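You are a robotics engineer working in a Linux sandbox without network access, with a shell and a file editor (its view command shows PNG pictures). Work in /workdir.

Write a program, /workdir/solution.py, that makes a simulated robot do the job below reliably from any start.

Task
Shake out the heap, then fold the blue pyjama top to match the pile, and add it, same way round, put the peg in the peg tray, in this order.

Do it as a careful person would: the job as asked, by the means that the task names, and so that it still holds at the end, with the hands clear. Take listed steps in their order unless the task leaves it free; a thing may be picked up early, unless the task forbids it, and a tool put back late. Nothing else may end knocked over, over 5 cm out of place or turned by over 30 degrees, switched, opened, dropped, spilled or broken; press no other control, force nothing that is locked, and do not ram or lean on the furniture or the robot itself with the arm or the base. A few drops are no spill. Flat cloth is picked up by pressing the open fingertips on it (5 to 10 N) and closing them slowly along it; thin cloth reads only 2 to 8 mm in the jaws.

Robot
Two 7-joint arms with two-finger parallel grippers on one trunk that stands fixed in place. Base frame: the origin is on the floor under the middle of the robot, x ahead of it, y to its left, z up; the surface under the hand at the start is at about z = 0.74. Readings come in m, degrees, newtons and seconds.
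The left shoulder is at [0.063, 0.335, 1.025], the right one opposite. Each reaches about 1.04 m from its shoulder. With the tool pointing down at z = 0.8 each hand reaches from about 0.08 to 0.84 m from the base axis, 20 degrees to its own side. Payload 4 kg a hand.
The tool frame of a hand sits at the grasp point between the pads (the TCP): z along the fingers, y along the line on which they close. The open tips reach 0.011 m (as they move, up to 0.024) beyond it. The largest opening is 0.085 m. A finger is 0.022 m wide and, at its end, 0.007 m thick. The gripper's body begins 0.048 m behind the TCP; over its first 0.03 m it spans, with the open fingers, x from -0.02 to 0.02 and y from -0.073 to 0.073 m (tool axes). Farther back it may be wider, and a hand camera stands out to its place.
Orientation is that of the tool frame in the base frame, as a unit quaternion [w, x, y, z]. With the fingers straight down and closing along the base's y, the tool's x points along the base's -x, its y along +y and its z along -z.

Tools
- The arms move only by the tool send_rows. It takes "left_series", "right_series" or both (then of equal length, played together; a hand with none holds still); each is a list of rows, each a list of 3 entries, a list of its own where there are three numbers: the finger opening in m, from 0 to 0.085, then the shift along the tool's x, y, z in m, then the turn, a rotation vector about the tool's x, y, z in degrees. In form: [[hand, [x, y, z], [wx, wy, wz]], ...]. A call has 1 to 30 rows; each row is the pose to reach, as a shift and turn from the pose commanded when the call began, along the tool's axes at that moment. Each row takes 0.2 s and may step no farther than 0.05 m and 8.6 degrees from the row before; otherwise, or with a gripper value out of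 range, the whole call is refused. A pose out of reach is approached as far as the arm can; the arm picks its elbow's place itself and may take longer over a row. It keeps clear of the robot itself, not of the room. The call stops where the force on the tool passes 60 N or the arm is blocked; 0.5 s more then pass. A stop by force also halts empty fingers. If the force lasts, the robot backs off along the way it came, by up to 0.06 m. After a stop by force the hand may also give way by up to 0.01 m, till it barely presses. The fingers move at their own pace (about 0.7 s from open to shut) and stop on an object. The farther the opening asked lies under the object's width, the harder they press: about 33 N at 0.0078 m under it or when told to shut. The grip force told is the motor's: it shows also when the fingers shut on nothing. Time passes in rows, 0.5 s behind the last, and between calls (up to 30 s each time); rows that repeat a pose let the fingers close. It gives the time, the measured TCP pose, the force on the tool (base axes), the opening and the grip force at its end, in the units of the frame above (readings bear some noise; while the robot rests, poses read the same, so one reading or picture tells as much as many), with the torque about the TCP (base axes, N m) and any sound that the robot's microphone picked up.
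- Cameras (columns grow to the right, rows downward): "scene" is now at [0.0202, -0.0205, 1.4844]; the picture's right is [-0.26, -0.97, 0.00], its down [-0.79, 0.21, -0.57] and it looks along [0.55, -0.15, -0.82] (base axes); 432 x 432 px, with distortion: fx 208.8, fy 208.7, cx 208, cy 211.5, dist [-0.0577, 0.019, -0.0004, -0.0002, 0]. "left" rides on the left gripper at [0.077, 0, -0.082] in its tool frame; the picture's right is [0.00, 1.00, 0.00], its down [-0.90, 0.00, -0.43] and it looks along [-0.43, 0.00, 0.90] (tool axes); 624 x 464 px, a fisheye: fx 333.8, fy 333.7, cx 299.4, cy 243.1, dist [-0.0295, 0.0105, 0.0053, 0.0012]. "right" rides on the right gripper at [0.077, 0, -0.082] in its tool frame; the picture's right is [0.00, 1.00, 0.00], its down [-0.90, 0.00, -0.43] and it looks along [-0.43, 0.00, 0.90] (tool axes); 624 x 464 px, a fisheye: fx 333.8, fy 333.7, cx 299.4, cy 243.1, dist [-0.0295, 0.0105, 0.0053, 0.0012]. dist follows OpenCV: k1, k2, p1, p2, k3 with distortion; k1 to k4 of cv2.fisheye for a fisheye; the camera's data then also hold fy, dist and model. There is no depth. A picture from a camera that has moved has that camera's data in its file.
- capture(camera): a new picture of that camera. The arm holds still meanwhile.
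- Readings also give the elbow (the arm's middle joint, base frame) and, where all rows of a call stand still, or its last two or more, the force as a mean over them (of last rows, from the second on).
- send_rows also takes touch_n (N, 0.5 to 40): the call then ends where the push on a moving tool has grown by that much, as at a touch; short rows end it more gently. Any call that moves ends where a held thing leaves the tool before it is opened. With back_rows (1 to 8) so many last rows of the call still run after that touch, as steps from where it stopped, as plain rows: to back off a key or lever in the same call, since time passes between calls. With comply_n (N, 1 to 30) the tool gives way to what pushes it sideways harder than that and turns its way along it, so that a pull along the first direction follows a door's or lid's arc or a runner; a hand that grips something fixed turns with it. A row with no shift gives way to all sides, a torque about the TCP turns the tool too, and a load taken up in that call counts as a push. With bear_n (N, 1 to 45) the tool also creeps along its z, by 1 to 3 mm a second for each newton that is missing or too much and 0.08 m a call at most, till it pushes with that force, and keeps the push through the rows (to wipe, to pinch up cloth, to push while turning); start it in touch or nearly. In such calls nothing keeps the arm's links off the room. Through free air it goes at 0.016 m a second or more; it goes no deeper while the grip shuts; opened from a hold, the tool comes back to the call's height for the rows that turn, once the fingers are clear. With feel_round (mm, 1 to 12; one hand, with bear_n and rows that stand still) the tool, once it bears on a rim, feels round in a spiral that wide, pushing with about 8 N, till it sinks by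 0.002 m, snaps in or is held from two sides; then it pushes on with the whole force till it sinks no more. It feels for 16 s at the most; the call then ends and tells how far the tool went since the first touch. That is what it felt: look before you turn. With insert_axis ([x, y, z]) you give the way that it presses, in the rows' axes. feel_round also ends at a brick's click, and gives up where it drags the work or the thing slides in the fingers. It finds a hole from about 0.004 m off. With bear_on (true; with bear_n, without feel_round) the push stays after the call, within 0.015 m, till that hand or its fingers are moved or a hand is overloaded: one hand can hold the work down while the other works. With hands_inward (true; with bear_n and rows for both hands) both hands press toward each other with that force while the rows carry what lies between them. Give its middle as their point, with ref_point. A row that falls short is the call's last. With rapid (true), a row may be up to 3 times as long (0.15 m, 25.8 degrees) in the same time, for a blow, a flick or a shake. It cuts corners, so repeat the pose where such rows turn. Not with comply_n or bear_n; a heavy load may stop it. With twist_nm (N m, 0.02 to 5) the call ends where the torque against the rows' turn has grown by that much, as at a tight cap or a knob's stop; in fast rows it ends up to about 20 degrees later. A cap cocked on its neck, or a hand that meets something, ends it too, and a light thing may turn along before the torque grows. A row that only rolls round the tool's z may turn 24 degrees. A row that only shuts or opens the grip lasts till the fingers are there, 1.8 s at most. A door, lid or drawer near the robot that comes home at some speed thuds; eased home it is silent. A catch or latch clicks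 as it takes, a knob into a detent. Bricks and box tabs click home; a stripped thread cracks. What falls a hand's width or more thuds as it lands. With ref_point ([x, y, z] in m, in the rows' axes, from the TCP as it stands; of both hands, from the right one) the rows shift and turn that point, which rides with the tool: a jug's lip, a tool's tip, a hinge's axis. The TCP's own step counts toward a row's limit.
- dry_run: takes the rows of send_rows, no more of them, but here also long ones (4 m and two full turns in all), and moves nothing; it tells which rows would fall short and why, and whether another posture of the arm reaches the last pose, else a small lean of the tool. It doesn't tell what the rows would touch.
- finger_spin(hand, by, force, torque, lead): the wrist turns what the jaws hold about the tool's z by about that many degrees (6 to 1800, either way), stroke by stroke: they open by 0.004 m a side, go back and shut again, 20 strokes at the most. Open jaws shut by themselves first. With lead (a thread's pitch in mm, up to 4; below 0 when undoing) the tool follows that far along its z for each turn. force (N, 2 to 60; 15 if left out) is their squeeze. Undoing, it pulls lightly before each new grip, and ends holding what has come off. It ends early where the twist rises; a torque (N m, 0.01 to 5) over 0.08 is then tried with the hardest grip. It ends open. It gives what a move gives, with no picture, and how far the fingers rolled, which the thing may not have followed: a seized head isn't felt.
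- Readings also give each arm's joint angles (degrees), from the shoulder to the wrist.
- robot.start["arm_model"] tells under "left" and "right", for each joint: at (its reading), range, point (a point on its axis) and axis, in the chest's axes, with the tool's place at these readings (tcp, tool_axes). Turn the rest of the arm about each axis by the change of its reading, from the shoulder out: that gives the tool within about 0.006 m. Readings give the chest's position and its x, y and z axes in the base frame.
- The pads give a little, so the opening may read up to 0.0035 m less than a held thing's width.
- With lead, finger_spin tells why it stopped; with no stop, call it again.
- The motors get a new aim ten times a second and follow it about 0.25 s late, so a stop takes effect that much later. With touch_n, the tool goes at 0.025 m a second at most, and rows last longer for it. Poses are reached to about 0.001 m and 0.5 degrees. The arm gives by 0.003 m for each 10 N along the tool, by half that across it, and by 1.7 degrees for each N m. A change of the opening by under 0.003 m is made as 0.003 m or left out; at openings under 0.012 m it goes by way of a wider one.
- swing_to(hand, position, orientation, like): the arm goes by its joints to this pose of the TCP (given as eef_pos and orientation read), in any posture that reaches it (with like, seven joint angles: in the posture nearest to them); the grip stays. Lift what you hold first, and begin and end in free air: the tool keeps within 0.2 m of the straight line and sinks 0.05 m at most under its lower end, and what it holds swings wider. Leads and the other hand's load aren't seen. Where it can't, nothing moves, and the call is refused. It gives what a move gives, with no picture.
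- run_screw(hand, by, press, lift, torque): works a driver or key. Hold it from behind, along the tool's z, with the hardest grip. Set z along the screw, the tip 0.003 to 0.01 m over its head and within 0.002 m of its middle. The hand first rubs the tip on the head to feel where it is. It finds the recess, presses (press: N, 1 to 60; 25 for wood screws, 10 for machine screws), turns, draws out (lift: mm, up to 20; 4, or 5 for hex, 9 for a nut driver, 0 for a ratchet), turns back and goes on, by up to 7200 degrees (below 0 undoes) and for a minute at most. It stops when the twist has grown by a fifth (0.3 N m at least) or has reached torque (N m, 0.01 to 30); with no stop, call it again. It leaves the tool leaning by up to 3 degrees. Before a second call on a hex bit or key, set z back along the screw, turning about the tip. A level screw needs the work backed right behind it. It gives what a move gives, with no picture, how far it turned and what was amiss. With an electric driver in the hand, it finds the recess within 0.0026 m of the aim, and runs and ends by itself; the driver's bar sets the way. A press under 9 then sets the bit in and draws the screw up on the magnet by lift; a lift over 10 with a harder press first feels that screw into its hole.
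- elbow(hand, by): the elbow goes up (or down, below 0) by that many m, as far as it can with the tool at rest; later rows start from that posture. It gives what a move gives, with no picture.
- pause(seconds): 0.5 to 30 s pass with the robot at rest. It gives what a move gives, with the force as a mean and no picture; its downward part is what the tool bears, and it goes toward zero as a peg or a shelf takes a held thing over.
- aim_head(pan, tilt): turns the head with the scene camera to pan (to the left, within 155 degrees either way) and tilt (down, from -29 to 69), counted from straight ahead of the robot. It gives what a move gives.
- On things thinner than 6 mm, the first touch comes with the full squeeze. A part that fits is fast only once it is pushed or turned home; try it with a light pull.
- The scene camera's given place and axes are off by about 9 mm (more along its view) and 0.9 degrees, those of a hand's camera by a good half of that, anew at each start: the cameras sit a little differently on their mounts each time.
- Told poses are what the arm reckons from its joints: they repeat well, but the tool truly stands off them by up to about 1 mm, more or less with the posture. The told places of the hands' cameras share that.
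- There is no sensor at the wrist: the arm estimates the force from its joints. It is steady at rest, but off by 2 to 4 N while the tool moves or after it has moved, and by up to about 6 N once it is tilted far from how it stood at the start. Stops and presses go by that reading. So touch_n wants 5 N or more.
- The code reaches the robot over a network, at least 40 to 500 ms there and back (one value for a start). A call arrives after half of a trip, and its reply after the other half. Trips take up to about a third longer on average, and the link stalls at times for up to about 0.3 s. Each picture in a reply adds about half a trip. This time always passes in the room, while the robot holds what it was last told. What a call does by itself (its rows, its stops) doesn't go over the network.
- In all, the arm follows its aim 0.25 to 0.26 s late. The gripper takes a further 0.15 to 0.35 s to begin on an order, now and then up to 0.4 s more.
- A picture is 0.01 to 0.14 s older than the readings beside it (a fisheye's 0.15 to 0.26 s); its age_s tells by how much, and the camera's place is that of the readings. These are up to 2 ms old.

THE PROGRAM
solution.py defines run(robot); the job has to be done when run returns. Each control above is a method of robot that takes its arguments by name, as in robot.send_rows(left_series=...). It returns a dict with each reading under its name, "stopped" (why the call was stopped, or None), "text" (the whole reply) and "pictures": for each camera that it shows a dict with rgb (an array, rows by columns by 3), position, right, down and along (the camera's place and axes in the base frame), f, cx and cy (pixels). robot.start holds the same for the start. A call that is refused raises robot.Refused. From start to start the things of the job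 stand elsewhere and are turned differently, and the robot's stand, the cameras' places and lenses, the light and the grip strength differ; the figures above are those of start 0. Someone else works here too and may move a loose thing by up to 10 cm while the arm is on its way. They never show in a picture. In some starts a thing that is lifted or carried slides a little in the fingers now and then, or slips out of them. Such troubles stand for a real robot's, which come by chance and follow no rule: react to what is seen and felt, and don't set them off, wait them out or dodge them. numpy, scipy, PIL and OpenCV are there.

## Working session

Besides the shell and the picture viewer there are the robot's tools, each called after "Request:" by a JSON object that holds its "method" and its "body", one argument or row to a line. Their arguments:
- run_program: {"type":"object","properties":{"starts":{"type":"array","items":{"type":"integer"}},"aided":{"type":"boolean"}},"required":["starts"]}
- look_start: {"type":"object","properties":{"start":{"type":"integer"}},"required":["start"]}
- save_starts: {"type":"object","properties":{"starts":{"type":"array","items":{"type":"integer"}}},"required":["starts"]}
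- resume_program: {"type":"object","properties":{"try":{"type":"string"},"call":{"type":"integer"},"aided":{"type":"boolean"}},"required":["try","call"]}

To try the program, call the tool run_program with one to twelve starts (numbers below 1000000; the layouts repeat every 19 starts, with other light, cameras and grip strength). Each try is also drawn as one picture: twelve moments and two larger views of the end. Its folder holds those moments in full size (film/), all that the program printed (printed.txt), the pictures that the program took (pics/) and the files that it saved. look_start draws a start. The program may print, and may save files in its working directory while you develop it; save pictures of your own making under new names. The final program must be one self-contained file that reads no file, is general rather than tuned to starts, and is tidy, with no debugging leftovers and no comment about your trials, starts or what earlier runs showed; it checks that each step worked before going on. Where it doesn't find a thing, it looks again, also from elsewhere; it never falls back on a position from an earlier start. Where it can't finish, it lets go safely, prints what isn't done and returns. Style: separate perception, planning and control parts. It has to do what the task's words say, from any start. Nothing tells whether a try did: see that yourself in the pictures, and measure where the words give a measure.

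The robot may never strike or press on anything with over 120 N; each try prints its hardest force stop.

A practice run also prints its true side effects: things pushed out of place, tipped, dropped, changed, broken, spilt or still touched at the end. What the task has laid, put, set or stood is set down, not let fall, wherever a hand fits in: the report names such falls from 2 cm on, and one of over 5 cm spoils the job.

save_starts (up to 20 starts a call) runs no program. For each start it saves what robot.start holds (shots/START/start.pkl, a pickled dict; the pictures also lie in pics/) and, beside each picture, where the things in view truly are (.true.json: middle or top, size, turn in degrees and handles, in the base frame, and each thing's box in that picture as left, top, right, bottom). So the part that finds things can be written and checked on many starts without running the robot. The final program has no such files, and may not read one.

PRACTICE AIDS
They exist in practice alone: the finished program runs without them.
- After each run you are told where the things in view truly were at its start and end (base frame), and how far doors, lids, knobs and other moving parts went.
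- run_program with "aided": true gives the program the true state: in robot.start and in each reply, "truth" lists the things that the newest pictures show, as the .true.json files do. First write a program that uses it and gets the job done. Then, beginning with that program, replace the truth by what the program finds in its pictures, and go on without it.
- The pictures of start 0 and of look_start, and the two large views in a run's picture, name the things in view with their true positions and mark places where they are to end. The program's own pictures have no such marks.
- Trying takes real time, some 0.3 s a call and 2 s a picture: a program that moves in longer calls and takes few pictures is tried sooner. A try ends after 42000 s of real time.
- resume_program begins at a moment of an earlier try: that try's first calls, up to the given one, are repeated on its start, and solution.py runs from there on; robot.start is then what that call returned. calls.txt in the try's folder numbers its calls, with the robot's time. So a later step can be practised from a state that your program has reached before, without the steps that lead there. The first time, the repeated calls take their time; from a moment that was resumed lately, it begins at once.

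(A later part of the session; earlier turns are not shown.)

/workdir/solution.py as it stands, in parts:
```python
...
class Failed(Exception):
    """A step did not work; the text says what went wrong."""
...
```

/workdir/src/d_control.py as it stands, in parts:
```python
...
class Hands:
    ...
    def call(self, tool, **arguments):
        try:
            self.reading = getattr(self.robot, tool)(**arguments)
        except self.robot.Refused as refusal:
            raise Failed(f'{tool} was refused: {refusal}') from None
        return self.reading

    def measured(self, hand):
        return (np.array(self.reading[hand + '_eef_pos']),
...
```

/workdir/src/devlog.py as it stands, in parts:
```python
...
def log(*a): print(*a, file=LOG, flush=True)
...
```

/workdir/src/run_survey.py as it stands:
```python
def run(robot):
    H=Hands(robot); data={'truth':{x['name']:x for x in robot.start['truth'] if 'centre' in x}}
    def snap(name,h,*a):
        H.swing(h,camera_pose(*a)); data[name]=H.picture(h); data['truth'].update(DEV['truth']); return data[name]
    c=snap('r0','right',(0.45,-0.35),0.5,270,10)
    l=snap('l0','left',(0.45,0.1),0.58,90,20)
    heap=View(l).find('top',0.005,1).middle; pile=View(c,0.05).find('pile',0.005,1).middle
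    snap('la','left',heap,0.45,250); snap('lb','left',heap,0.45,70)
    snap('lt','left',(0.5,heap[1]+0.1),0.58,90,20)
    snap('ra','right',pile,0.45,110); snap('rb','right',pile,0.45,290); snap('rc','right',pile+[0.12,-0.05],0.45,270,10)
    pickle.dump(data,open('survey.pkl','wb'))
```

Request:
{"method": "run_program", "body": {
  "starts": [0,1,4,5,6,9,11,15,17,18],
  "aided": true
}}

```text
start 0: the program crashed; ended at 14 s after 2 calls; force stops 0; side effects: none; picture: runs/014_start0/film.png
truly, at the start (base frame, m): blue pyjama top middle [0.447, 0.101, 0.772], its own corners (two of the hem, then the upper outer ends) [[0.526, 0.105, 0.741], [0.454, 0.097, 0.741], [0.398, 0.199, 0.741], [0.502, 0.024, 0.741]], the middle of its top edge [0.363, 0.123, 0.745], 20% lying open; peg middle [0.334, -0.508, 0.748], turned -99.0 degrees; peg tray top [0.687, -0.39, 0.744], turned -86.0 degrees; folded yellow pyjama top middle [0.373, -0.324, 0.779], turned -88.0 degrees; folded green pyjama top middle [0.371, -0.321, 0.758], turned -91.0 degrees; linen board middle [0.37, -0.321, 0.744], turned -89.0 degrees; peg tray middle [0.687, -0.39, 0.755], turned -86.0 degrees
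truly, at the end (base frame, m): blue pyjama top middle [0.447, 0.101, 0.772], its own corners (two of the hem, then the upper outer ends) [[0.526, 0.105, 0.741], [0.454, 0.097, 0.741], [0.398, 0.199, 0.741], [0.502, 0.024, 0.741]], the middle of its top edge [0.363, 0.123, 0.745], 20% lying open; peg middle [0.334, -0.508, 0.748], turned -99.0 degrees; peg tray top [0.687, -0.39, 0.744], turned -86.0 degrees; folded yellow pyjama top middle [0.373, -0.324, 0.779], turned -88.0 degrees; folded green pyjama top middle [0.371, -0.321, 0.758], turned -91.0 degrees; linen board middle [0.37, -0.321, 0.744], turned -89.0 degrees
Traceback (most recent call last):
  File "solution.py", line 377, in run
    c=snap('r0','right',(0.45,-0.35),0.5,270,10)
  File "solution.py", line 376, in snap
    H.swing(h,camera_pose(*a)); data[name]=H.picture(h); data['truth'].update(DEV['truth']); return data[name]
                                           ~~~~~~~~~^^^
  File "solution.py", line 283, in picture
    camera['clear'] = clear_pixels(camera, *self.measured(hand))
                                            ~~~~~~~~~~~~~^^^^^^
  File "solution.py", line 266, in measured
    return (np.array(self.reading[hand + '_eef_pos']),
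                     ~~~~~~~~~~~~^^^^^^^^^^^^^^^^^^^
KeyError: 'right_eef_pos'

start 1: the program crashed; ended at 13 s after 2 calls; force stops 0; side effects: none; picture: runs/014_start1/film.png
truly, at the start (base frame, m): blue pyjama top middle [0.453, 0.069, 0.772], its own corners (two of the hem, then the upper outer ends) [[0.374, 0.065, 0.741], [0.446, 0.073, 0.741], [0.502, -0.029, 0.741], [0.398, 0.146, 0.741]], the middle of its top edge [0.537, 0.046, 0.745], 20% lying open; peg middle [0.357, -0.557, 0.748], turned -153.0 degrees; peg tray top [0.716, -0.579, 0.744], turned -104.0 degrees; folded yellow pyjama top middle [0.362, -0.292, 0.779], turned -92.0 degrees; folded green pyjama top middle [0.36, -0.291, 0.758], turned -95.0 degrees; peg tray middle [0.716, -0.579, 0.755], turned -104.0 degrees; linen board middle [0.359, -0.289, 0.744], turned -93.0 degrees
truly, at the end (base frame, m): blue pyjama top middle [0.453, 0.069, 0.772], its own corners (two of the hem, then the upper outer ends) [[0.374, 0.065, 0.741], [0.446, 0.073, 0.741], [0.502, -0.029, 0.741], [0.398, 0.146, 0.741]], the middle of its top edge [0.537, 0.046, 0.745], 20% lying open; peg middle [0.357, -0.557, 0.748], turned -153.0 degrees; peg tray top [0.716, -0.579, 0.744], turned -104.0 degrees; folded yellow pyjama top middle [0.362, -0.292, 0.779], turned -92.0 degrees; folded green pyjama top middle [0.36, -0.291, 0.758], turned -95.0 degrees; linen board middle [0.359, -0.289, 0.744], turned -93.0 degrees
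Traceback (most recent call last):
  File "solution.py", line 377, in run
    c=snap('r0','right',(0.45,-0.35),0.5,270,10)
  File "solution.py", line 376, in snap
    H.swing(h,camera_pose(*a)); data[name]=H.picture(h); data['truth'].update(DEV['truth']); return data[name]
                                           ~~~~~~~~~^^^
  File "solution.py", line 283, in picture
    camera['clear'] = clear_pixels(camera, *self.measured(hand))
                                            ~~~~~~~~~~~~~^^^^^^
  File "solution.py", line 266, in measured
    return (np.array(self.reading[hand + '_eef_pos']),
                     ~~~~~~~~~~~~^^^^^^^^^^^^^^^^^^^
KeyError: 'right_eef_pos'

start 4: the program crashed; ended at 14 s after 2 calls; force stops 0; side effects: none; picture: runs/014_start4/film.png
truly, at the start (base frame, m): blue pyjama top middle [0.453, 0.019, 0.772], its own corners (two of the hem, then the upper outer ends) [[0.374, 0.015, 0.741], [0.446, 0.023, 0.741], [0.502, -0.079, 0.741], [0.398, 0.096, 0.741]], the middle of its top edge [0.537, -0.003, 0.745], 20% lying open; peg middle [0.343, -0.613, 0.748], turned 98.0 degrees; peg tray top [0.622, -0.575, 0.744], turned -52.0 degrees; folded yellow pyjama top middle [0.37, -0.339, 0.779], turned -94.0 degrees; folded green pyjama top middle [0.368, -0.34, 0.758], turned -97.0 degrees; linen board middle [0.367, -0.336, 0.744], turned -96.0 degrees; peg tray middle [0.622, -0.575, 0.755], turned -52.0 degrees
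truly, at the end (base frame, m): blue pyjama top middle [0.453, 0.019, 0.772], its own corners (two of the hem, then the upper outer ends) [[0.374, 0.015, 0.741], [0.446, 0.023, 0.741], [0.502, -0.079, 0.741], [0.398, 0.096, 0.741]], the middle of its top edge [0.537, -0.003, 0.745], 20% lying open; peg middle [0.343, -0.613, 0.748], turned 98.0 degrees; peg tray top [0.622, -0.575, 0.744], turned -52.0 degrees; folded yellow pyjama top middle [0.37, -0.339, 0.779], turned -94.0 degrees; folded green pyjama top middle [0.368, -0.34, 0.758], turned -97.0 degrees; linen board middle [0.367, -0.336, 0.744], turned -96.0 degrees
Traceback (most recent call last):
  File "solution.py", line 377, in run
    c=snap('r0','right',(0.45,-0.35),0.5,270,10)
  File "solution.py", line 376, in snap
    H.swing(h,camera_pose(*a)); data[name]=H.picture(h); data['truth'].update(DEV['truth']); return data[name]
                                           ~~~~~~~~~^^^
  File "solution.py", line 283, in picture
    camera['clear'] = clear_pixels(camera, *self.measured(hand))
                                            ~~~~~~~~~~~~~^^^^^^
  File "solution.py", line 266, in measured
    return (np.array(self.reading[hand + '_eef_pos']),
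                     ~~~~~~~~~~~~^^^^^^^^^^^^^^^^^^^
KeyError: 'right_eef_pos'

start 5: the program crashed; ended at 4 s after 2 calls; force stops 0; side effects: none; picture: runs/014_start5/film.png
truly, at the start (base frame, m): blue pyjama top middle [0.497, 0.201, 0.772], its own corners (two of the hem, then the upper outer ends) [[0.576, 0.205, 0.741], [0.504, 0.197, 0.741], [0.448, 0.299, 0.741], [0.552, 0.124, 0.741]], the middle of its top edge [0.413, 0.223, 0.745], 20% lying open; peg middle [0.437, -0.392, 0.748], turned -129.0 degrees; peg tray top [0.762, -0.307, 0.744], turned -58.0 degrees; folded yellow pyjama top middle [0.46, -0.167, 0.779], turned -66.0 degrees; folded green pyjama top middle [0.457, -0.166, 0.758], turned -68.0 degrees; linen board middle [0.457, -0.165, 0.744], turned -67.0 degrees
truly, at the end (base frame, m): blue pyjama top middle [0.497, 0.201, 0.772], its own corners (two of the hem, then the upper outer ends) [[0.576, 0.205, 0.741], [0.504, 0.197, 0.741], [0.448, 0.299, 0.741], [0.552, 0.124, 0.741]], the middle of its top edge [0.413, 0.223, 0.745], 20% lying open; peg middle [0.437, -0.392, 0.748], turned -129.0 degrees; peg tray top [0.762, -0.307, 0.744], turned -58.0 degrees; folded yellow pyjama top middle [0.46, -0.167, 0.779], turned -66.0 degrees; folded green pyjama top middle [0.457, -0.166, 0.758], turned -68.0 degrees
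Traceback (most recent call last):
  File "solution.py", line 377, in run
    c=snap('r0','right',(0.45,-0.35),0.5,270,10)
  File "solution.py", line 376, in snap
    H.swing(h,camera_pose(*a)); data[name]=H.picture(h); data['truth'].update(DEV['truth']); return data[name]
                                           ~~~~~~~~~^^^
  File "solution.py", line 283, in picture
    camera['clear'] = clear_pixels(camera, *self.measured(hand))
                                            ~~~~~~~~~~~~~^^^^^^
  File "solution.py", line 266, in measured
    return (np.array(self.reading[hand + '_eef_pos']),
                     ~~~~~~~~~~~~^^^^^^^^^^^^^^^^^^^
KeyError: 'right_eef_pos'

start 6: the program crashed; ended at 14 s after 2 calls; force stops 0; side effects: none; picture: runs/014_start6/film.png
truly, at the start (base frame, m): blue pyjama top middle [0.503, 0.019, 0.772], its own corners (two of the hem, then the upper outer ends) [[0.424, 0.015, 0.741], [0.496, 0.023, 0.741], [0.552, -0.079, 0.741], [0.448, 0.096, 0.741]], the middle of its top edge [0.587, -0.003, 0.745], 20% lying open; peg middle [0.35, -0.56, 0.748], turned 142.0 degrees; peg tray top [0.572, -0.573, 0.744], turned -97.0 degrees; peg tray middle [0.572, -0.573, 0.755], turned -97.0 degrees; folded yellow pyjama top middle [0.455, -0.29, 0.779], turned -104.0 degrees; folded green pyjama top middle [0.454, -0.288, 0.758], turned -107.0 degrees; linen board middle [0.453, -0.287, 0.744], turned -105.0 degrees
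truly, at the end (base frame, m): blue pyjama top middle [0.503, 0.019, 0.772], its own corners (two of the hem, then the upper outer ends) [[0.424, 0.015, 0.741], [0.496, 0.023, 0.741], [0.552, -0.079, 0.741], [0.448, 0.096, 0.741]], the middle of its top edge [0.587, -0.003, 0.745], 20% lying open; peg middle [0.35, -0.56, 0.748], turned 142.0 degrees; peg tray top [0.572, -0.573, 0.744], turned -97.0 degrees; folded yellow pyjama top middle [0.455, -0.29, 0.779], turned -104.0 degrees; folded green pyjama top middle [0.454, -0.288, 0.758], turned -107.0 degrees; linen board middle [0.453, -0.287, 0.744], turned -105.0 degrees; peg tray middle [0.572, -0.573, 0.755], turned -97.0 degrees
Traceback (most recent call last):
  File "solution.py", line 377, in run
    c=snap('r0','right',(0.45,-0.35),0.5,270,10)
  File "solution.py", line 376, in snap
    H.swing(h,camera_pose(*a)); data[name]=H.picture(h); data['truth'].update(DEV['truth']); return data[name]
                                           ~~~~~~~~~^^^
  File "solution.py", line 283, in picture
    camera['clear'] = clear_pixels(camera, *self.measured(hand))
                                            ~~~~~~~~~~~~~^^^^^^
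  File "solution.py", line 266, in measured
    return (np.array(self.reading[hand + '_eef_pos']),
                     ~~~~~~~~~~~~^^^^^^^^^^^^^^^^^^^
KeyError: 'right_eef_pos'

start 9: the program crashed; ended at 14 s after 2 calls; force stops 0; side effects: none; picture: runs/014_start9/film.png
truly, at the start (base frame, m): blue pyjama top middle [0.447, 0.051, 0.772], its own corners (two of the hem, then the upper outer ends) [[0.526, 0.055, 0.741], [0.454, 0.047, 0.741], [0.398, 0.149, 0.741], [0.502, -0.026, 0.741]], the middle of its top edge [0.363, 0.073, 0.745], 20% lying open; peg middle [0.485, -0.608, 0.748], turned -39.0 degrees; peg tray top [0.692, -0.58, 0.744], turned -88.0 degrees; folded yellow pyjama top middle [0.373, -0.249, 0.779], turned -101.0 degrees; folded green pyjama top middle [0.371, -0.249, 0.758], turned -103.0 degrees; peg tray middle [0.692, -0.58, 0.755], turned -88.0 degrees; linen board middle [0.371, -0.246, 0.744], turned -102.0 degrees
truly, at the end (base frame, m): blue pyjama top middle [0.447, 0.051, 0.772], its own corners (two of the hem, then the upper outer ends) [[0.526, 0.055, 0.741], [0.454, 0.047, 0.741], [0.398, 0.149, 0.741], [0.502, -0.026, 0.741]], the middle of its top edge [0.363, 0.073, 0.745], 20% lying open; peg middle [0.485, -0.608, 0.748], turned -39.0 degrees; peg tray top [0.692, -0.58, 0.744], turned -88.0 degrees; folded yellow pyjama top middle [0.373, -0.249, 0.779], turned -101.0 degrees; folded green pyjama top middle [0.371, -0.249, 0.758], turned -103.0 degrees; linen board middle [0.371, -0.246, 0.744], turned -102.0 degrees
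Traceback (most recent call last):
  File "solution.py", line 377, in run
    c=snap('r0','right',(0.45,-0.35),0.5,270,10)
  File "solution.py", line 376, in snap
    H.swing(h,camera_pose(*a)); data[name]=H.picture(h); data['truth'].update(DEV['truth']); return data[name]
                                           ~~~~~~~~~^^^
  File "solution.py", line 283, in picture
    camera['clear'] = clear_pixels(camera, *self.measured(hand))
                                            ~~~~~~~~~~~~~^^^^^^
  File "solution.py", line 266, in measured
    return (np.array(self.reading[hand + '_eef_pos']),
                     ~~~~~~~~~~~~^^^^^^^^^^^^^^^^^^^
KeyError: 'right_eef_pos'

start 11: the program crashed; ended at 14 s after 2 calls; force stops 0; side effects: none; picture: runs/014_start11/film.png
truly, at the start (base frame, m): blue pyjama top middle [0.497, 0.151, 0.772], its own corners (two of the hem, then the upper outer ends) [[0.576, 0.155, 0.741], [0.504, 0.147, 0.741], [0.448, 0.249, 0.741], [0.552, 0.074, 0.741]], the middle of its top edge [0.413, 0.173, 0.745], 20% lying open; peg middle [0.432, -0.453, 0.748], turned -28.0 degrees; peg tray top [0.758, -0.454, 0.744], turned -88.0 degrees; folded yellow pyjama top middle [0.462, -0.16, 0.779], turned -101.0 degrees; folded green pyjama top middle [0.46, -0.16, 0.758], turned -104.0 degrees; linen board middle [0.46, -0.157, 0.744], turned -102.0 degrees; peg tray middle [0.758, -0.454, 0.755], turned -88.0 degrees
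truly, at the end (base frame, m): blue pyjama top middle [0.497, 0.151, 0.772], its own corners (two of the hem, then the upper outer ends) [[0.576, 0.155, 0.741], [0.504, 0.147, 0.741], [0.448, 0.249, 0.741], [0.552, 0.074, 0.741]], the middle of its top edge [0.413, 0.173, 0.745], 20% lying open; peg middle [0.432, -0.453, 0.748], turned -28.0 degrees; peg tray top [0.758, -0.454, 0.744], turned -88.0 degrees; folded yellow pyjama top middle [0.462, -0.16, 0.779], turned -101.0 degrees; folded green pyjama top middle [0.46, -0.16, 0.758], turned -104.0 degrees; linen board middle [0.46, -0.157, 0.744], turned -102.0 degrees
Traceback (most recent call last):
  File "solution.py", line 377, in run
    c=snap('r0','right',(0.45,-0.35),0.5,270,10)
  File "solution.py", line 376, in snap
    H.swing(h,camera_pose(*a)); data[name]=H.picture(h); data['truth'].update(DEV['truth']); return data[name]
                                           ~~~~~~~~~^^^
  File "solution.py", line 283, in picture
    camera['clear'] = clear_pixels(camera, *self.measured(hand))
                                            ~~~~~~~~~~~~~^^^^^^
  File "solution.py", line 266, in measured
    return (np.array(self.reading[hand + '_eef_pos']),
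                     ~~~~~~~~~~~~^^^^^^^^^^^^^^^^^^^
KeyError: 'right_eef_pos'

start 15: the program crashed; ended at 14 s after 2 calls; force stops 0; side effects: none; picture: runs/014_start15/film.png
truly, at the start (base frame, m): blue pyjama top middle [0.547, 0.051, 0.772], its own corners (two of the hem, then the upper outer ends) [[0.626, 0.055, 0.741], [0.554, 0.047, 0.741], [0.498, 0.149, 0.741], [0.602, -0.026, 0.741]], the middle of its top edge [0.463, 0.073, 0.745], 20% lying open; peg middle [0.439, -0.577, 0.748], turned 28.0 degrees; peg tray top [0.632, -0.561, 0.744], turned 40.0 degrees; peg tray middle [0.632, -0.561, 0.755], turned 40.0 degrees; folded yellow pyjama top middle [0.535, -0.298, 0.779], turned -70.0 degrees; folded green pyjama top middle [0.533, -0.293, 0.758], turned -73.0 degrees; linen board middle [0.532, -0.296, 0.744], turned -71.0 degrees
truly, at the end (base frame, m): blue pyjama top middle [0.547, 0.051, 0.772], its own corners (two of the hem, then the upper outer ends) [[0.626, 0.055, 0.741], [0.554, 0.047, 0.741], [0.498, 0.149, 0.741], [0.602, -0.026, 0.741]], the middle of its top edge [0.463, 0.073, 0.745], 20% lying open; peg middle [0.439, -0.577, 0.748], turned 28.0 degrees; peg tray top [0.632, -0.561, 0.744], turned 40.0 degrees; folded yellow pyjama top middle [0.535, -0.298, 0.779], turned -70.0 degrees; folded green pyjama top middle [0.533, -0.293, 0.758], turned -73.0 degrees; linen board middle [0.532, -0.296, 0.744], turned -71.0 degrees
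Traceback (most recent call last):
  File "solution.py", line 377, in run
    c=snap('r0','right',(0.45,-0.35),0.5,270,10)
  File "solution.py", line 376, in snap
    H.swing(h,camera_pose(*a)); data[name]=H.picture(h); data['truth'].update(DEV['truth']); return data[name]
                                           ~~~~~~~~~^^^
  File "solution.py", line 283, in picture
    camera['clear'] = clear_pixels(camera, *self.measured(hand))
                                            ~~~~~~~~~~~~~^^^^^^
  File "solution.py", line 266, in measured
    return (np.array(self.reading[hand + '_eef_pos']),
                     ~~~~~~~~~~~~^^^^^^^^^^^^^^^^^^^
KeyError: 'right_eef_pos'

start 17: the program crashed; ended at 4 s after 2 calls; force stops 0; side effects: none; picture: runs/014_start17/film.png
truly, at the start (base frame, m): blue pyjama top middle [0.547, 0.151, 0.772], its own corners (two of the hem, then the upper outer ends) [[0.626, 0.155, 0.741], [0.554, 0.147, 0.741], [0.498, 0.249, 0.741], [0.602, 0.074, 0.741]], the middle of its top edge [0.463, 0.173, 0.745], 20% lying open; peg middle [0.557, -0.414, 0.748], turned -157.0 degrees; peg tray top [0.702, -0.41, 0.744], turned -78.0 degrees; folded yellow pyjama top middle [0.478, -0.181, 0.779], turned -76.0 degrees; folded green pyjama top middle [0.477, -0.172, 0.758], turned -78.0 degrees; linen board middle [0.475, -0.179, 0.744], turned -77.0 degrees; peg tray middle [0.702, -0.41, 0.755], turned -78.0 degrees
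truly, at the end (base frame, m): blue pyjama top middle [0.547, 0.151, 0.772], its own corners (two of the hem, then the upper outer ends) [[0.626, 0.155, 0.741], [0.554, 0.147, 0.741], [0.498, 0.249, 0.741], [0.602, 0.074, 0.741]], the middle of its top edge [0.463, 0.173, 0.745], 20% lying open; peg middle [0.557, -0.414, 0.748], turned -157.0 degrees; peg tray top [0.702, -0.41, 0.744], turned -78.0 degrees; folded yellow pyjama top middle [0.478, -0.181, 0.779], turned -76.0 degrees; folded green pyjama top middle [0.477, -0.172, 0.758], turned -78.0 degrees; linen board middle [0.475, -0.179, 0.744], turned -77.0 degrees
Traceback (most recent call last):
  File "solution.py", line 377, in run
    c=snap('r0','right',(0.45,-0.35),0.5,270,10)
  File "solution.py", line 376, in snap
    H.swing(h,camera_pose(*a)); data[name]=H.picture(h); data['truth'].update(DEV['truth']); return data[name]
                                           ~~~~~~~~~^^^
  File "solution.py", line 283, in picture
    camera['clear'] = clear_pixels(camera, *self.measured(hand))
                                            ~~~~~~~~~~~~~^^^^^^
  File "solution.py", line 266, in measured
    return (np.array(self.reading[hand + '_eef_pos']),
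                     ~~~~~~~~~~~~^^^^^^^^^^^^^^^^^^^
KeyError: 'right_eef_pos'

start 18: the program crashed; ended at 14 s after 2 calls; force stops 0; side effects: none; picture: runs/014_start18/film.png
truly, at the start (base frame, m): blue pyjama top middle [0.447, 0.101, 0.772], its own corners (two of the hem, then the upper outer ends) [[0.526, 0.105, 0.741], [0.454, 0.097, 0.741], [0.398, 0.199, 0.741], [0.502, 0.024, 0.741]], the middle of its top edge [0.363, 0.123, 0.745], 20% lying open; peg middle [0.352, -0.468, 0.748], turned 24.0 degrees; peg tray top [0.569, -0.513, 0.744], turned 44.0 degrees; folded yellow pyjama top middle [0.412, -0.226, 0.779], turned -62.0 degrees; folded green pyjama top middle [0.408, -0.227, 0.758], turned -64.0 degrees; peg tray middle [0.569, -0.513, 0.755], turned 44.0 degrees; linen board middle [0.408, -0.224, 0.744], turned -63.0 degrees
truly, at the end (base frame, m): blue pyjama top middle [0.447, 0.101, 0.772], its own corners (two of the hem, then the upper outer ends) [[0.526, 0.105, 0.741], [0.454, 0.097, 0.741], [0.398, 0.199, 0.741], [0.502, 0.024, 0.741]], the middle of its top edge [0.363, 0.123, 0.745], 20% lying open; peg middle [0.352, -0.468, 0.748], turned 24.0 degrees; peg tray top [0.569, -0.513, 0.744], turned 44.0 degrees; folded yellow pyjama top middle [0.412, -0.226, 0.779], turned -62.0 degrees; peg tray middle [0.569, -0.513, 0.755], turned 44.0 degrees; folded green pyjama top middle [0.408, -0.227, 0.758], turned -64.0 degrees; linen board middle [0.408, -0.224, 0.744], turned -63.0 degrees
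Traceback (most recent call last):
  File "solution.py", line 377, in run
    c=snap('r0','right',(0.45,-0.35),0.5,270,10)
  File "solution.py", line 376, in snap
    H.swing(h,camera_pose(*a)); data[name]=H.picture(h); data['truth'].update(DEV['truth']); return data[name]
                                           ~~~~~~~~~^^^
  File "solution.py", line 283, in picture
    camera['clear'] = clear_pixels(camera, *self.measured(hand))
                                            ~~~~~~~~~~~~~^^^^^^
  File "solution.py", line 266, in measured
    return (np.array(self.reading[hand + '_eef_pos']),
                     ~~~~~~~~~~~~^^^^^^^^^^^^^^^^^^^
KeyError: 'right_eef_pos'
```

```bash
cd /workdir && python3 - <<'EOF'
import re
s=open('src/d_control.py').read()
s=s.replace("""        try:
            self.reading = getattr(self.robot, tool)(**arguments)
        except self.robot.Refused as refusal:
            raise Failed(f'{tool} was refused: {refusal}') from None
        return self.reading
""","""        try:
            reply = getattr(self.robot, tool)(**arguments)
        except self.robot.Refused as refusal:
            raise Failed(f'{tool} was refused: {refusal}') from None
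        self.reading = {**self.reading, **reply}
        return reply
""")
open('src/d_control.py','w').write(s)
EOF
cat > src/devtail.py <<'EOF'

_run = run
def run(robot):
    try: _run(robot)
    except BaseException as e: log(traceback.format_exc()); print('CRASH', repr(e)[:200])
EOF
cat > build.sh <<'EOF'
#!/bin/bash
# build.sh [final | dev [runfile]]
cd /workdir
if [ "$1" = final ]; then cat src/[a-f]_*.py > solution.py
else cat src/[a-f]_*.py src/devlog.py $2 src/devtail.py > solution.py; fi
python3 -m py_compile solution.py && wc -l solution.py
EOF
chmod +x build.sh; ./build.sh dev src/run_survey.py; rm -rf runs/014*
```

```text
389 solution.py
```

Request:
{"method": "run_program", "body": {
  "starts": [15],
  "aided": true
}}

```text
start 15: the program ran to its end; ended at 68 s after 16 calls; force stops 0; side effects: none; picture: runs/015_start15/film.png
truly, at the start (base frame, m): blue pyjama top middle [0.547, 0.051, 0.772], its own corners (two of the hem, then the upper outer ends) [[0.626, 0.055, 0.741], [0.554, 0.047, 0.741], [0.498, 0.149, 0.741], [0.602, -0.026, 0.741]], the middle of its top edge [0.463, 0.073, 0.745], 20% lying open; peg middle [0.439, -0.577, 0.748], turned 28.0 degrees; peg tray top [0.632, -0.561, 0.744], turned 40.0 degrees; peg tray middle [0.632, -0.561, 0.755], turned 40.0 degrees; folded yellow pyjama top middle [0.535, -0.298, 0.779], turned -70.0 degrees; folded green pyjama top middle [0.533, -0.293, 0.758], turned -73.0 degrees; linen board middle [0.532, -0.296, 0.744], turned -71.0 degrees
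truly, at the end (base frame, m): blue pyjama top middle [0.547, 0.051, 0.772], its own corners (two of the hem, then the upper outer ends) [[0.626, 0.055, 0.741], [0.554, 0.047, 0.741], [0.498, 0.149, 0.741], [0.602, -0.026, 0.741]], the middle of its top edge [0.463, 0.073, 0.745], 20% lying open; peg middle [0.439, -0.577, 0.748], turned 28.0 degrees; peg tray top [0.632, -0.561, 0.744], turned 40.0 degrees; folded yellow pyjama top middle [0.535, -0.298, 0.779], turned -70.0 degrees; folded green pyjama top middle [0.533, -0.293, 0.758], turned -73.0 degrees; peg tray middle [0.632, -0.561, 0.755], turned 40.0 degrees; linen board middle [0.532, -0.296, 0.744], turned -71.0 degrees
```

```bash
cd /workdir && ls -la . src old runs | head -120 && cat build.sh && cat src/a_head.py src/b_perception.py
```

```text
.:
total 88
drwxr-xr-x 10 agent agent  4096 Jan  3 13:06 .
drwxr-xr-x 22 root  root   4096 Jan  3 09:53 ..
drwxr-xr-x  2 agent agent  4096 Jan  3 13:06 __pycache__
-rwxr-xr-x  1 agent agent   247 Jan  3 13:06 build.sh
-rw-r--r--  1 agent agent  1558 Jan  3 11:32 geo.py
-rw-r--r--  1 agent agent  2203 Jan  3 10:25 kin.py
-rwxr-xr-x  1 agent agent   250 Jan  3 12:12 lg.sh
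-rw-r--r--  1 agent agent  2977 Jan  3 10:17 lib0.py
drwxr-xr-x  2 agent agent  4096 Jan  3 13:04 old
drwxr-xr-x  2 agent agent  4096 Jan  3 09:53 pics
drwxr-xr-x 22 agent agent  4096 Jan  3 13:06 runs
-rw-r--r--  1 agent agent   620 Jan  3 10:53 sheet.py
drwxr-xr-x 21 agent agent  4096 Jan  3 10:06 shots
-rw-r--r--  1 agent agent 19391 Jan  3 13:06 solution.py
drwxr-xr-x  2 agent agent  4096 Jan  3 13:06 src
drwxr-xr-x  3 agent agent  4096 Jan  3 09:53 start0
drwxr-xr-x  2 agent agent  4096 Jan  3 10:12 view
-rw-r--r--  1 agent agent   890 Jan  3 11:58 zoom.py

old:
total 52
drwxr-xr-x  2 agent agent 4096 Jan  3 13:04 .
drwxr-xr-x 10 agent agent 4096 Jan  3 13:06 ..
-rw-r--r--  1 agent agent 9424 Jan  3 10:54 dev0.py
-rw-r--r--  1 agent agent 6033 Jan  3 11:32 dev1.py
-rw-r--r--  1 agent agent 8251 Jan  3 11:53 dev2.py
-rw-r--r--  1 agent agent 4031 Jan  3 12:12 dev3.py
-rw-r--r--  1 agent agent 1514 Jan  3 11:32 devmodel.py
-rw-r--r--  1 agent agent 1051 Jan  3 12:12 run.py

runs:
total 88
drwxr-xr-x 22 agent agent 4096 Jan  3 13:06 .
drwxr-xr-x 10 agent agent 4096 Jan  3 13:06 ..
drwxr-xr-x  3 agent agent 4096 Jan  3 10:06 002_start1
drwxr-xr-x  4 agent agent 4096 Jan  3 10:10 003_start0
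drwxr-xr-x  4 agent agent 4096 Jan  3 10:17 004_start0
drwxr-xr-x  4 agent agent 4096 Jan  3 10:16 004_start1
drwxr-xr-x  4 agent agent 4096 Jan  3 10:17 004_start4
drwxr-xr-x  4 agent agent 4096 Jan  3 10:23 005_start1
drwxr-xr-x  4 agent agent 4096 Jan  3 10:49 006_start0
drwxr-xr-x  4 agent agent 4096 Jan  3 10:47 006_start1
drwxr-xr-x  4 agent agent 4096 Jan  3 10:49 006_start13
drwxr-xr-x  4 agent agent 4096 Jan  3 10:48 006_start17
drwxr-xr-x  4 agent agent 4096 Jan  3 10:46 006_start5
drwxr-xr-x  4 agent agent 4096 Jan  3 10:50 006_start7
drwxr-xr-x  4 agent agent 4096 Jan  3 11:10 007_start0
drwxr-xr-x  4 agent agent 4096 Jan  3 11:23 008_start5
drwxr-xr-x  4 agent agent 4096 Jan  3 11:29 009_start0
drwxr-xr-x  4 agent agent 4096 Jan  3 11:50 010_start0
drwxr-xr-x  4 agent agent 4096 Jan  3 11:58 011_start0
drwxr-xr-x  4 agent agent 4096 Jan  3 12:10 012_start0
drwxr-xr-x  4 agent agent 4096 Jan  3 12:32 013_start0
drwxr-xr-x  4 agent agent 4096 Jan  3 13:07 015_start15

src:
total 48
drwxr-xr-x  2 agent agent 4096 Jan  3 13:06 .
drwxr-xr-x 10 agent agent 4096 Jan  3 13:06 ..
-rw-r--r--  1 agent agent 2175 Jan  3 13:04 a_head.py
-rw-r--r--  1 agent agent 5107 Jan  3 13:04 b_perception.py
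-rw-r--r--  1 agent agent 4437 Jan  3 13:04 c_planning.py
-rw-r--r--  1 agent agent 5238 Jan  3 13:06 d_control.py
-rw-r--r--  1 agent agent 1571 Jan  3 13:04 devlog.py
-rw-r--r--  1 agent agent  139 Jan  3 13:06 devtail.py
-rw-r--r--  1 agent agent  724 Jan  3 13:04 run_survey.py
#!/bin/bash
# build.sh [final | dev [runfile]]
cd /workdir
if [ "$1" = final ]; then cat src/[a-f]_*.py > solution.py
else cat src/[a-f]_*.py src/devlog.py $2 src/devtail.py > solution.py; fi
python3 -m py_compile solution.py && wc -l solution.py
"""Shake out the blue pyjama top, fold it, add it to the pile, then put the peg in its tray.

The top is lifted, shaken and dragged out on the table until its hem shows. Held by the hem it is
laid flat on its front, collar toward the robot. Both sides are folded in and the hem is folded up
to the collar. Carrying the packet by its fold turns it over, so it reaches the pile front up.
"""
from collections import namedtuple

import cv2
import numpy as np
from scipy import ndimage, optimize
from scipy.spatial.transform import Rotation

HANDS = ('left', 'right')
TABLE_Z = 0.74
UP = np.array([0.0, 0.0, 1.0])
OPEN = 0.085
TIP = 0.024                                # the nearly shut fingertips reach this far beyond the TCP
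CAMERA = np.array([0.077, 0.0, -0.082])    # a hand camera's place in the tool frame

# The cut of a pyjama top lying flat: u runs from the hem to the collar, w across.
LENGTH, HEM = 0.443, 0.151
SIDE = [(0.0, HEM), (0.1, 0.159), (0.25, 0.161)]
SHOULDER = [(0.432, 0.0), (LENGTH, 0.055), (0.395, 0.137)]


class Failed(Exception):
    """A step did not work; the text says what went wrong."""


def unit(degrees):
    return np.array([np.cos(np.radians(degrees)), np.sin(np.radians(degrees))])


def heading(vector):
    return np.degrees(np.arctan2(vector[1], vector[0]))


def wrapped(degrees):
    return (degrees + 180) % 360 - 180


def length(vectors):
    return np.linalg.norm(vectors, axis=-1)


def spaced(line, step):
    """Points at even steps along a polyline."""
    line = np.asarray(line, float)
    way = np.r_[0, np.cumsum(length(np.diff(line, axis=0)))]
    stops = np.linspace(0, way[-1], int(way[-1] / step) + 1)
    return np.stack([np.interp(stops, way, column) for column in line.T], 1)


class Frame:
    """An origin on the table with axes u and w; u points along angle, w to the left of it."""

    def __init__(self, x, y, angle):
        self.origin, self.angle = np.array([x, y]), angle
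        self.axes = np.array([unit(angle), unit(angle + 90)])

    def world(self, uw):
        return self.origin + np.asarray(uw) @ self.axes

    def local(self, xy):
        return (np.asarray(xy) - self.origin) @ self.axes.T


# ------------------------------------------------------------------------------------ perception

CELL, GRID, CORNER = 0.002, (500, 750), np.array([1.05, 0.7])
GRID_XY = CORNER - np.indices(GRID).transpose(1, 2, 0) * CELL


def sample(grid, xy):
    """Values of a table map at points of the base frame."""
    cells = np.moveaxis((CORNER - np.asarray(xy)) / CELL, -1, 0)
    values = ndimage.map_coordinates(grid.astype(np.float32, copy=False), cells.reshape(2, -1), order=1, mode='nearest')
    return values.reshape(cells.shape[1:])


def distance_to(mask):
    return cv2.distanceTransform((~mask).astype(np.uint8), cv2.DIST_L2, cv2.DIST_MASK_PRECISE) * CELL


def project(camera, points):
    """Pixels at which a fisheye camera shows points."""
    x, y, z = np.moveaxis((points - camera['position']) @ camera['axes'].T, -1, 0)
    radius = np.hypot(x, y) + 1e-9
    angle = np.arctan2(radius, z)
    scale = angle * (1 + sum(k * angle ** (2 * n + 2) for n, k in enumerate(camera['dist']))) / radius
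    return np.stack([camera['f'] * x * scale + camera['cx'], camera['fy'] * y * scale + camera['cy']], -1)


def clear_pixels(camera, position, rotation):
    """The part of a hand camera's picture that the lens covers and the open gripper leaves free."""
    clear = np.zeros(camera['rgb'].shape[:2], np.uint8)
    cv2.circle(clear, (round(camera['cx']), round(camera['cy'])), round(camera['f']), 1, -1)
    clear[:3] = clear[-3:] = clear[:, :3] = clear[:, -3:] = 0
    parts = [((-0.016, 0.018), (0.036, 0.058), (-0.035, 0.018)), ((-0.02, 0.025), (0.02, 0.08), (-0.06, -0.018)),
             ((-0.03, 0.03), (0.0, 0.04), (-0.07, -0.04))]
    for xs, ys, zs in parts:
        for side in (1, -1):
            box = np.array([(x, side * y, z) for x in xs for y in np.linspace(*ys, 4) for z in zs])
            pixels = project(camera, position + rotation.apply(box))
            cv2.fillConvexPoly(clear, cv2.convexHull(pixels.astype(np.int32)), 0)
    return clear


class View:
    """A picture redrawn as a map of the level plane at a height over the table."""

    def __init__(self, camera, height=0.003):
        self.camera = camera
        pixels = project(camera, np.dstack([GRID_XY, np.full(GRID, TABLE_Z + height)])).astype(np.float32)
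        self.rgb = cv2.remap(camera['rgb'], pixels, None, cv2.INTER_LINEAR)
        self.seen = cv2.remap(camera['clear'], pixels, None, cv2.INTER_NEAREST) > 0
        red, green, blue = np.log(cv2.GaussianBlur(self.rgb.astype(np.float32), (0, 0), 0.8) + 4).transpose(2, 0, 1)
        red, blue = red - green, blue - green
        table = self.seen & (np.abs(red - 0.07) < 0.2) & (np.abs(blue + 0.1) < 0.22)
        table &= length(GRID_XY - camera['position'][:2]) < 0.45
        if table.sum() < 500:
            raise Failed('the camera does not show the table')
        table &= green >= np.percentile(green[table], 60)
        # Brightness and colour as log ratios to the table top, which cancels the light's cast.
        self.light, self.red, self.blue = (c - np.median(c[table]) for c in (green, red, blue))

    def colour(self, name):
        red, blue = self.red, self.blue
        tests = {'top': lambda: (blue - red > 0.42) & (blue > -0.28 * red),
                 'print': lambda: (blue < -0.1) & (red < 0.15),
                 'pile': lambda: (blue < -0.2) & (red < -0.3 * blue) & (red > -0.7),
                 'peg': lambda: (red > 0.6) & (blue > -0.3),
                 'tray': lambda: (red < -0.6) & (np.abs(blue) < -0.28 * red)}
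        return tests[name]() & self.seen & (self.light > -2.3)

    def find(self, name, least, most):
        """The largest patch of a thing's colour whose area lies between least and most, or None."""
        mask = cv2.medianBlur(self.colour(name).astype(np.uint8), 3)
        contours = cv2.findContours(mask, cv2.RETR_EXTERNAL, cv2.CHAIN_APPROX_NONE)[0]
        contours = [c for c in contours if least < cv2.contourArea(c) * CELL ** 2 < most]
        return Patch(self, max(contours, key=cv2.contourArea)) if contours else None

    def detail(self):
        """Brightness without its slow changes: seams, ribs and sharp edges."""
        return cv2.GaussianBlur(self.light, (0, 0), 0.7) - cv2.GaussianBlur(self.light, (0, 0), 3)


class Patch:
    """The area that one thing covers in a view."""

    def __init__(self, view, contour):
        self.view = view
        self.mask = cv2.drawContours(np.zeros(GRID, np.uint8), [contour], -1, 1, -1) > 0
        self.outline = CORNER - contour[:, 0, ::-1] * CELL
        self.points = GRID_XY[self.mask]
        self.middle = self.points.mean(0)
        self.area = len(self.points) * CELL ** 2
        self.distance = distance_to(self.mask) - distance_to(~self.mask)
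        self.whole = not (~view.seen & (self.distance < 0.005)).any()

    def rectangle(self):
        """Frame (u along the long side) and size of the smallest rectangle round the patch."""
        middle, size, angle = cv2.minAreaRect(self.outline.astype(np.float32))
        return Frame(*middle, angle + 90 * (size[1] > size[0])), np.array(sorted(size, reverse=True)) + CELL
```

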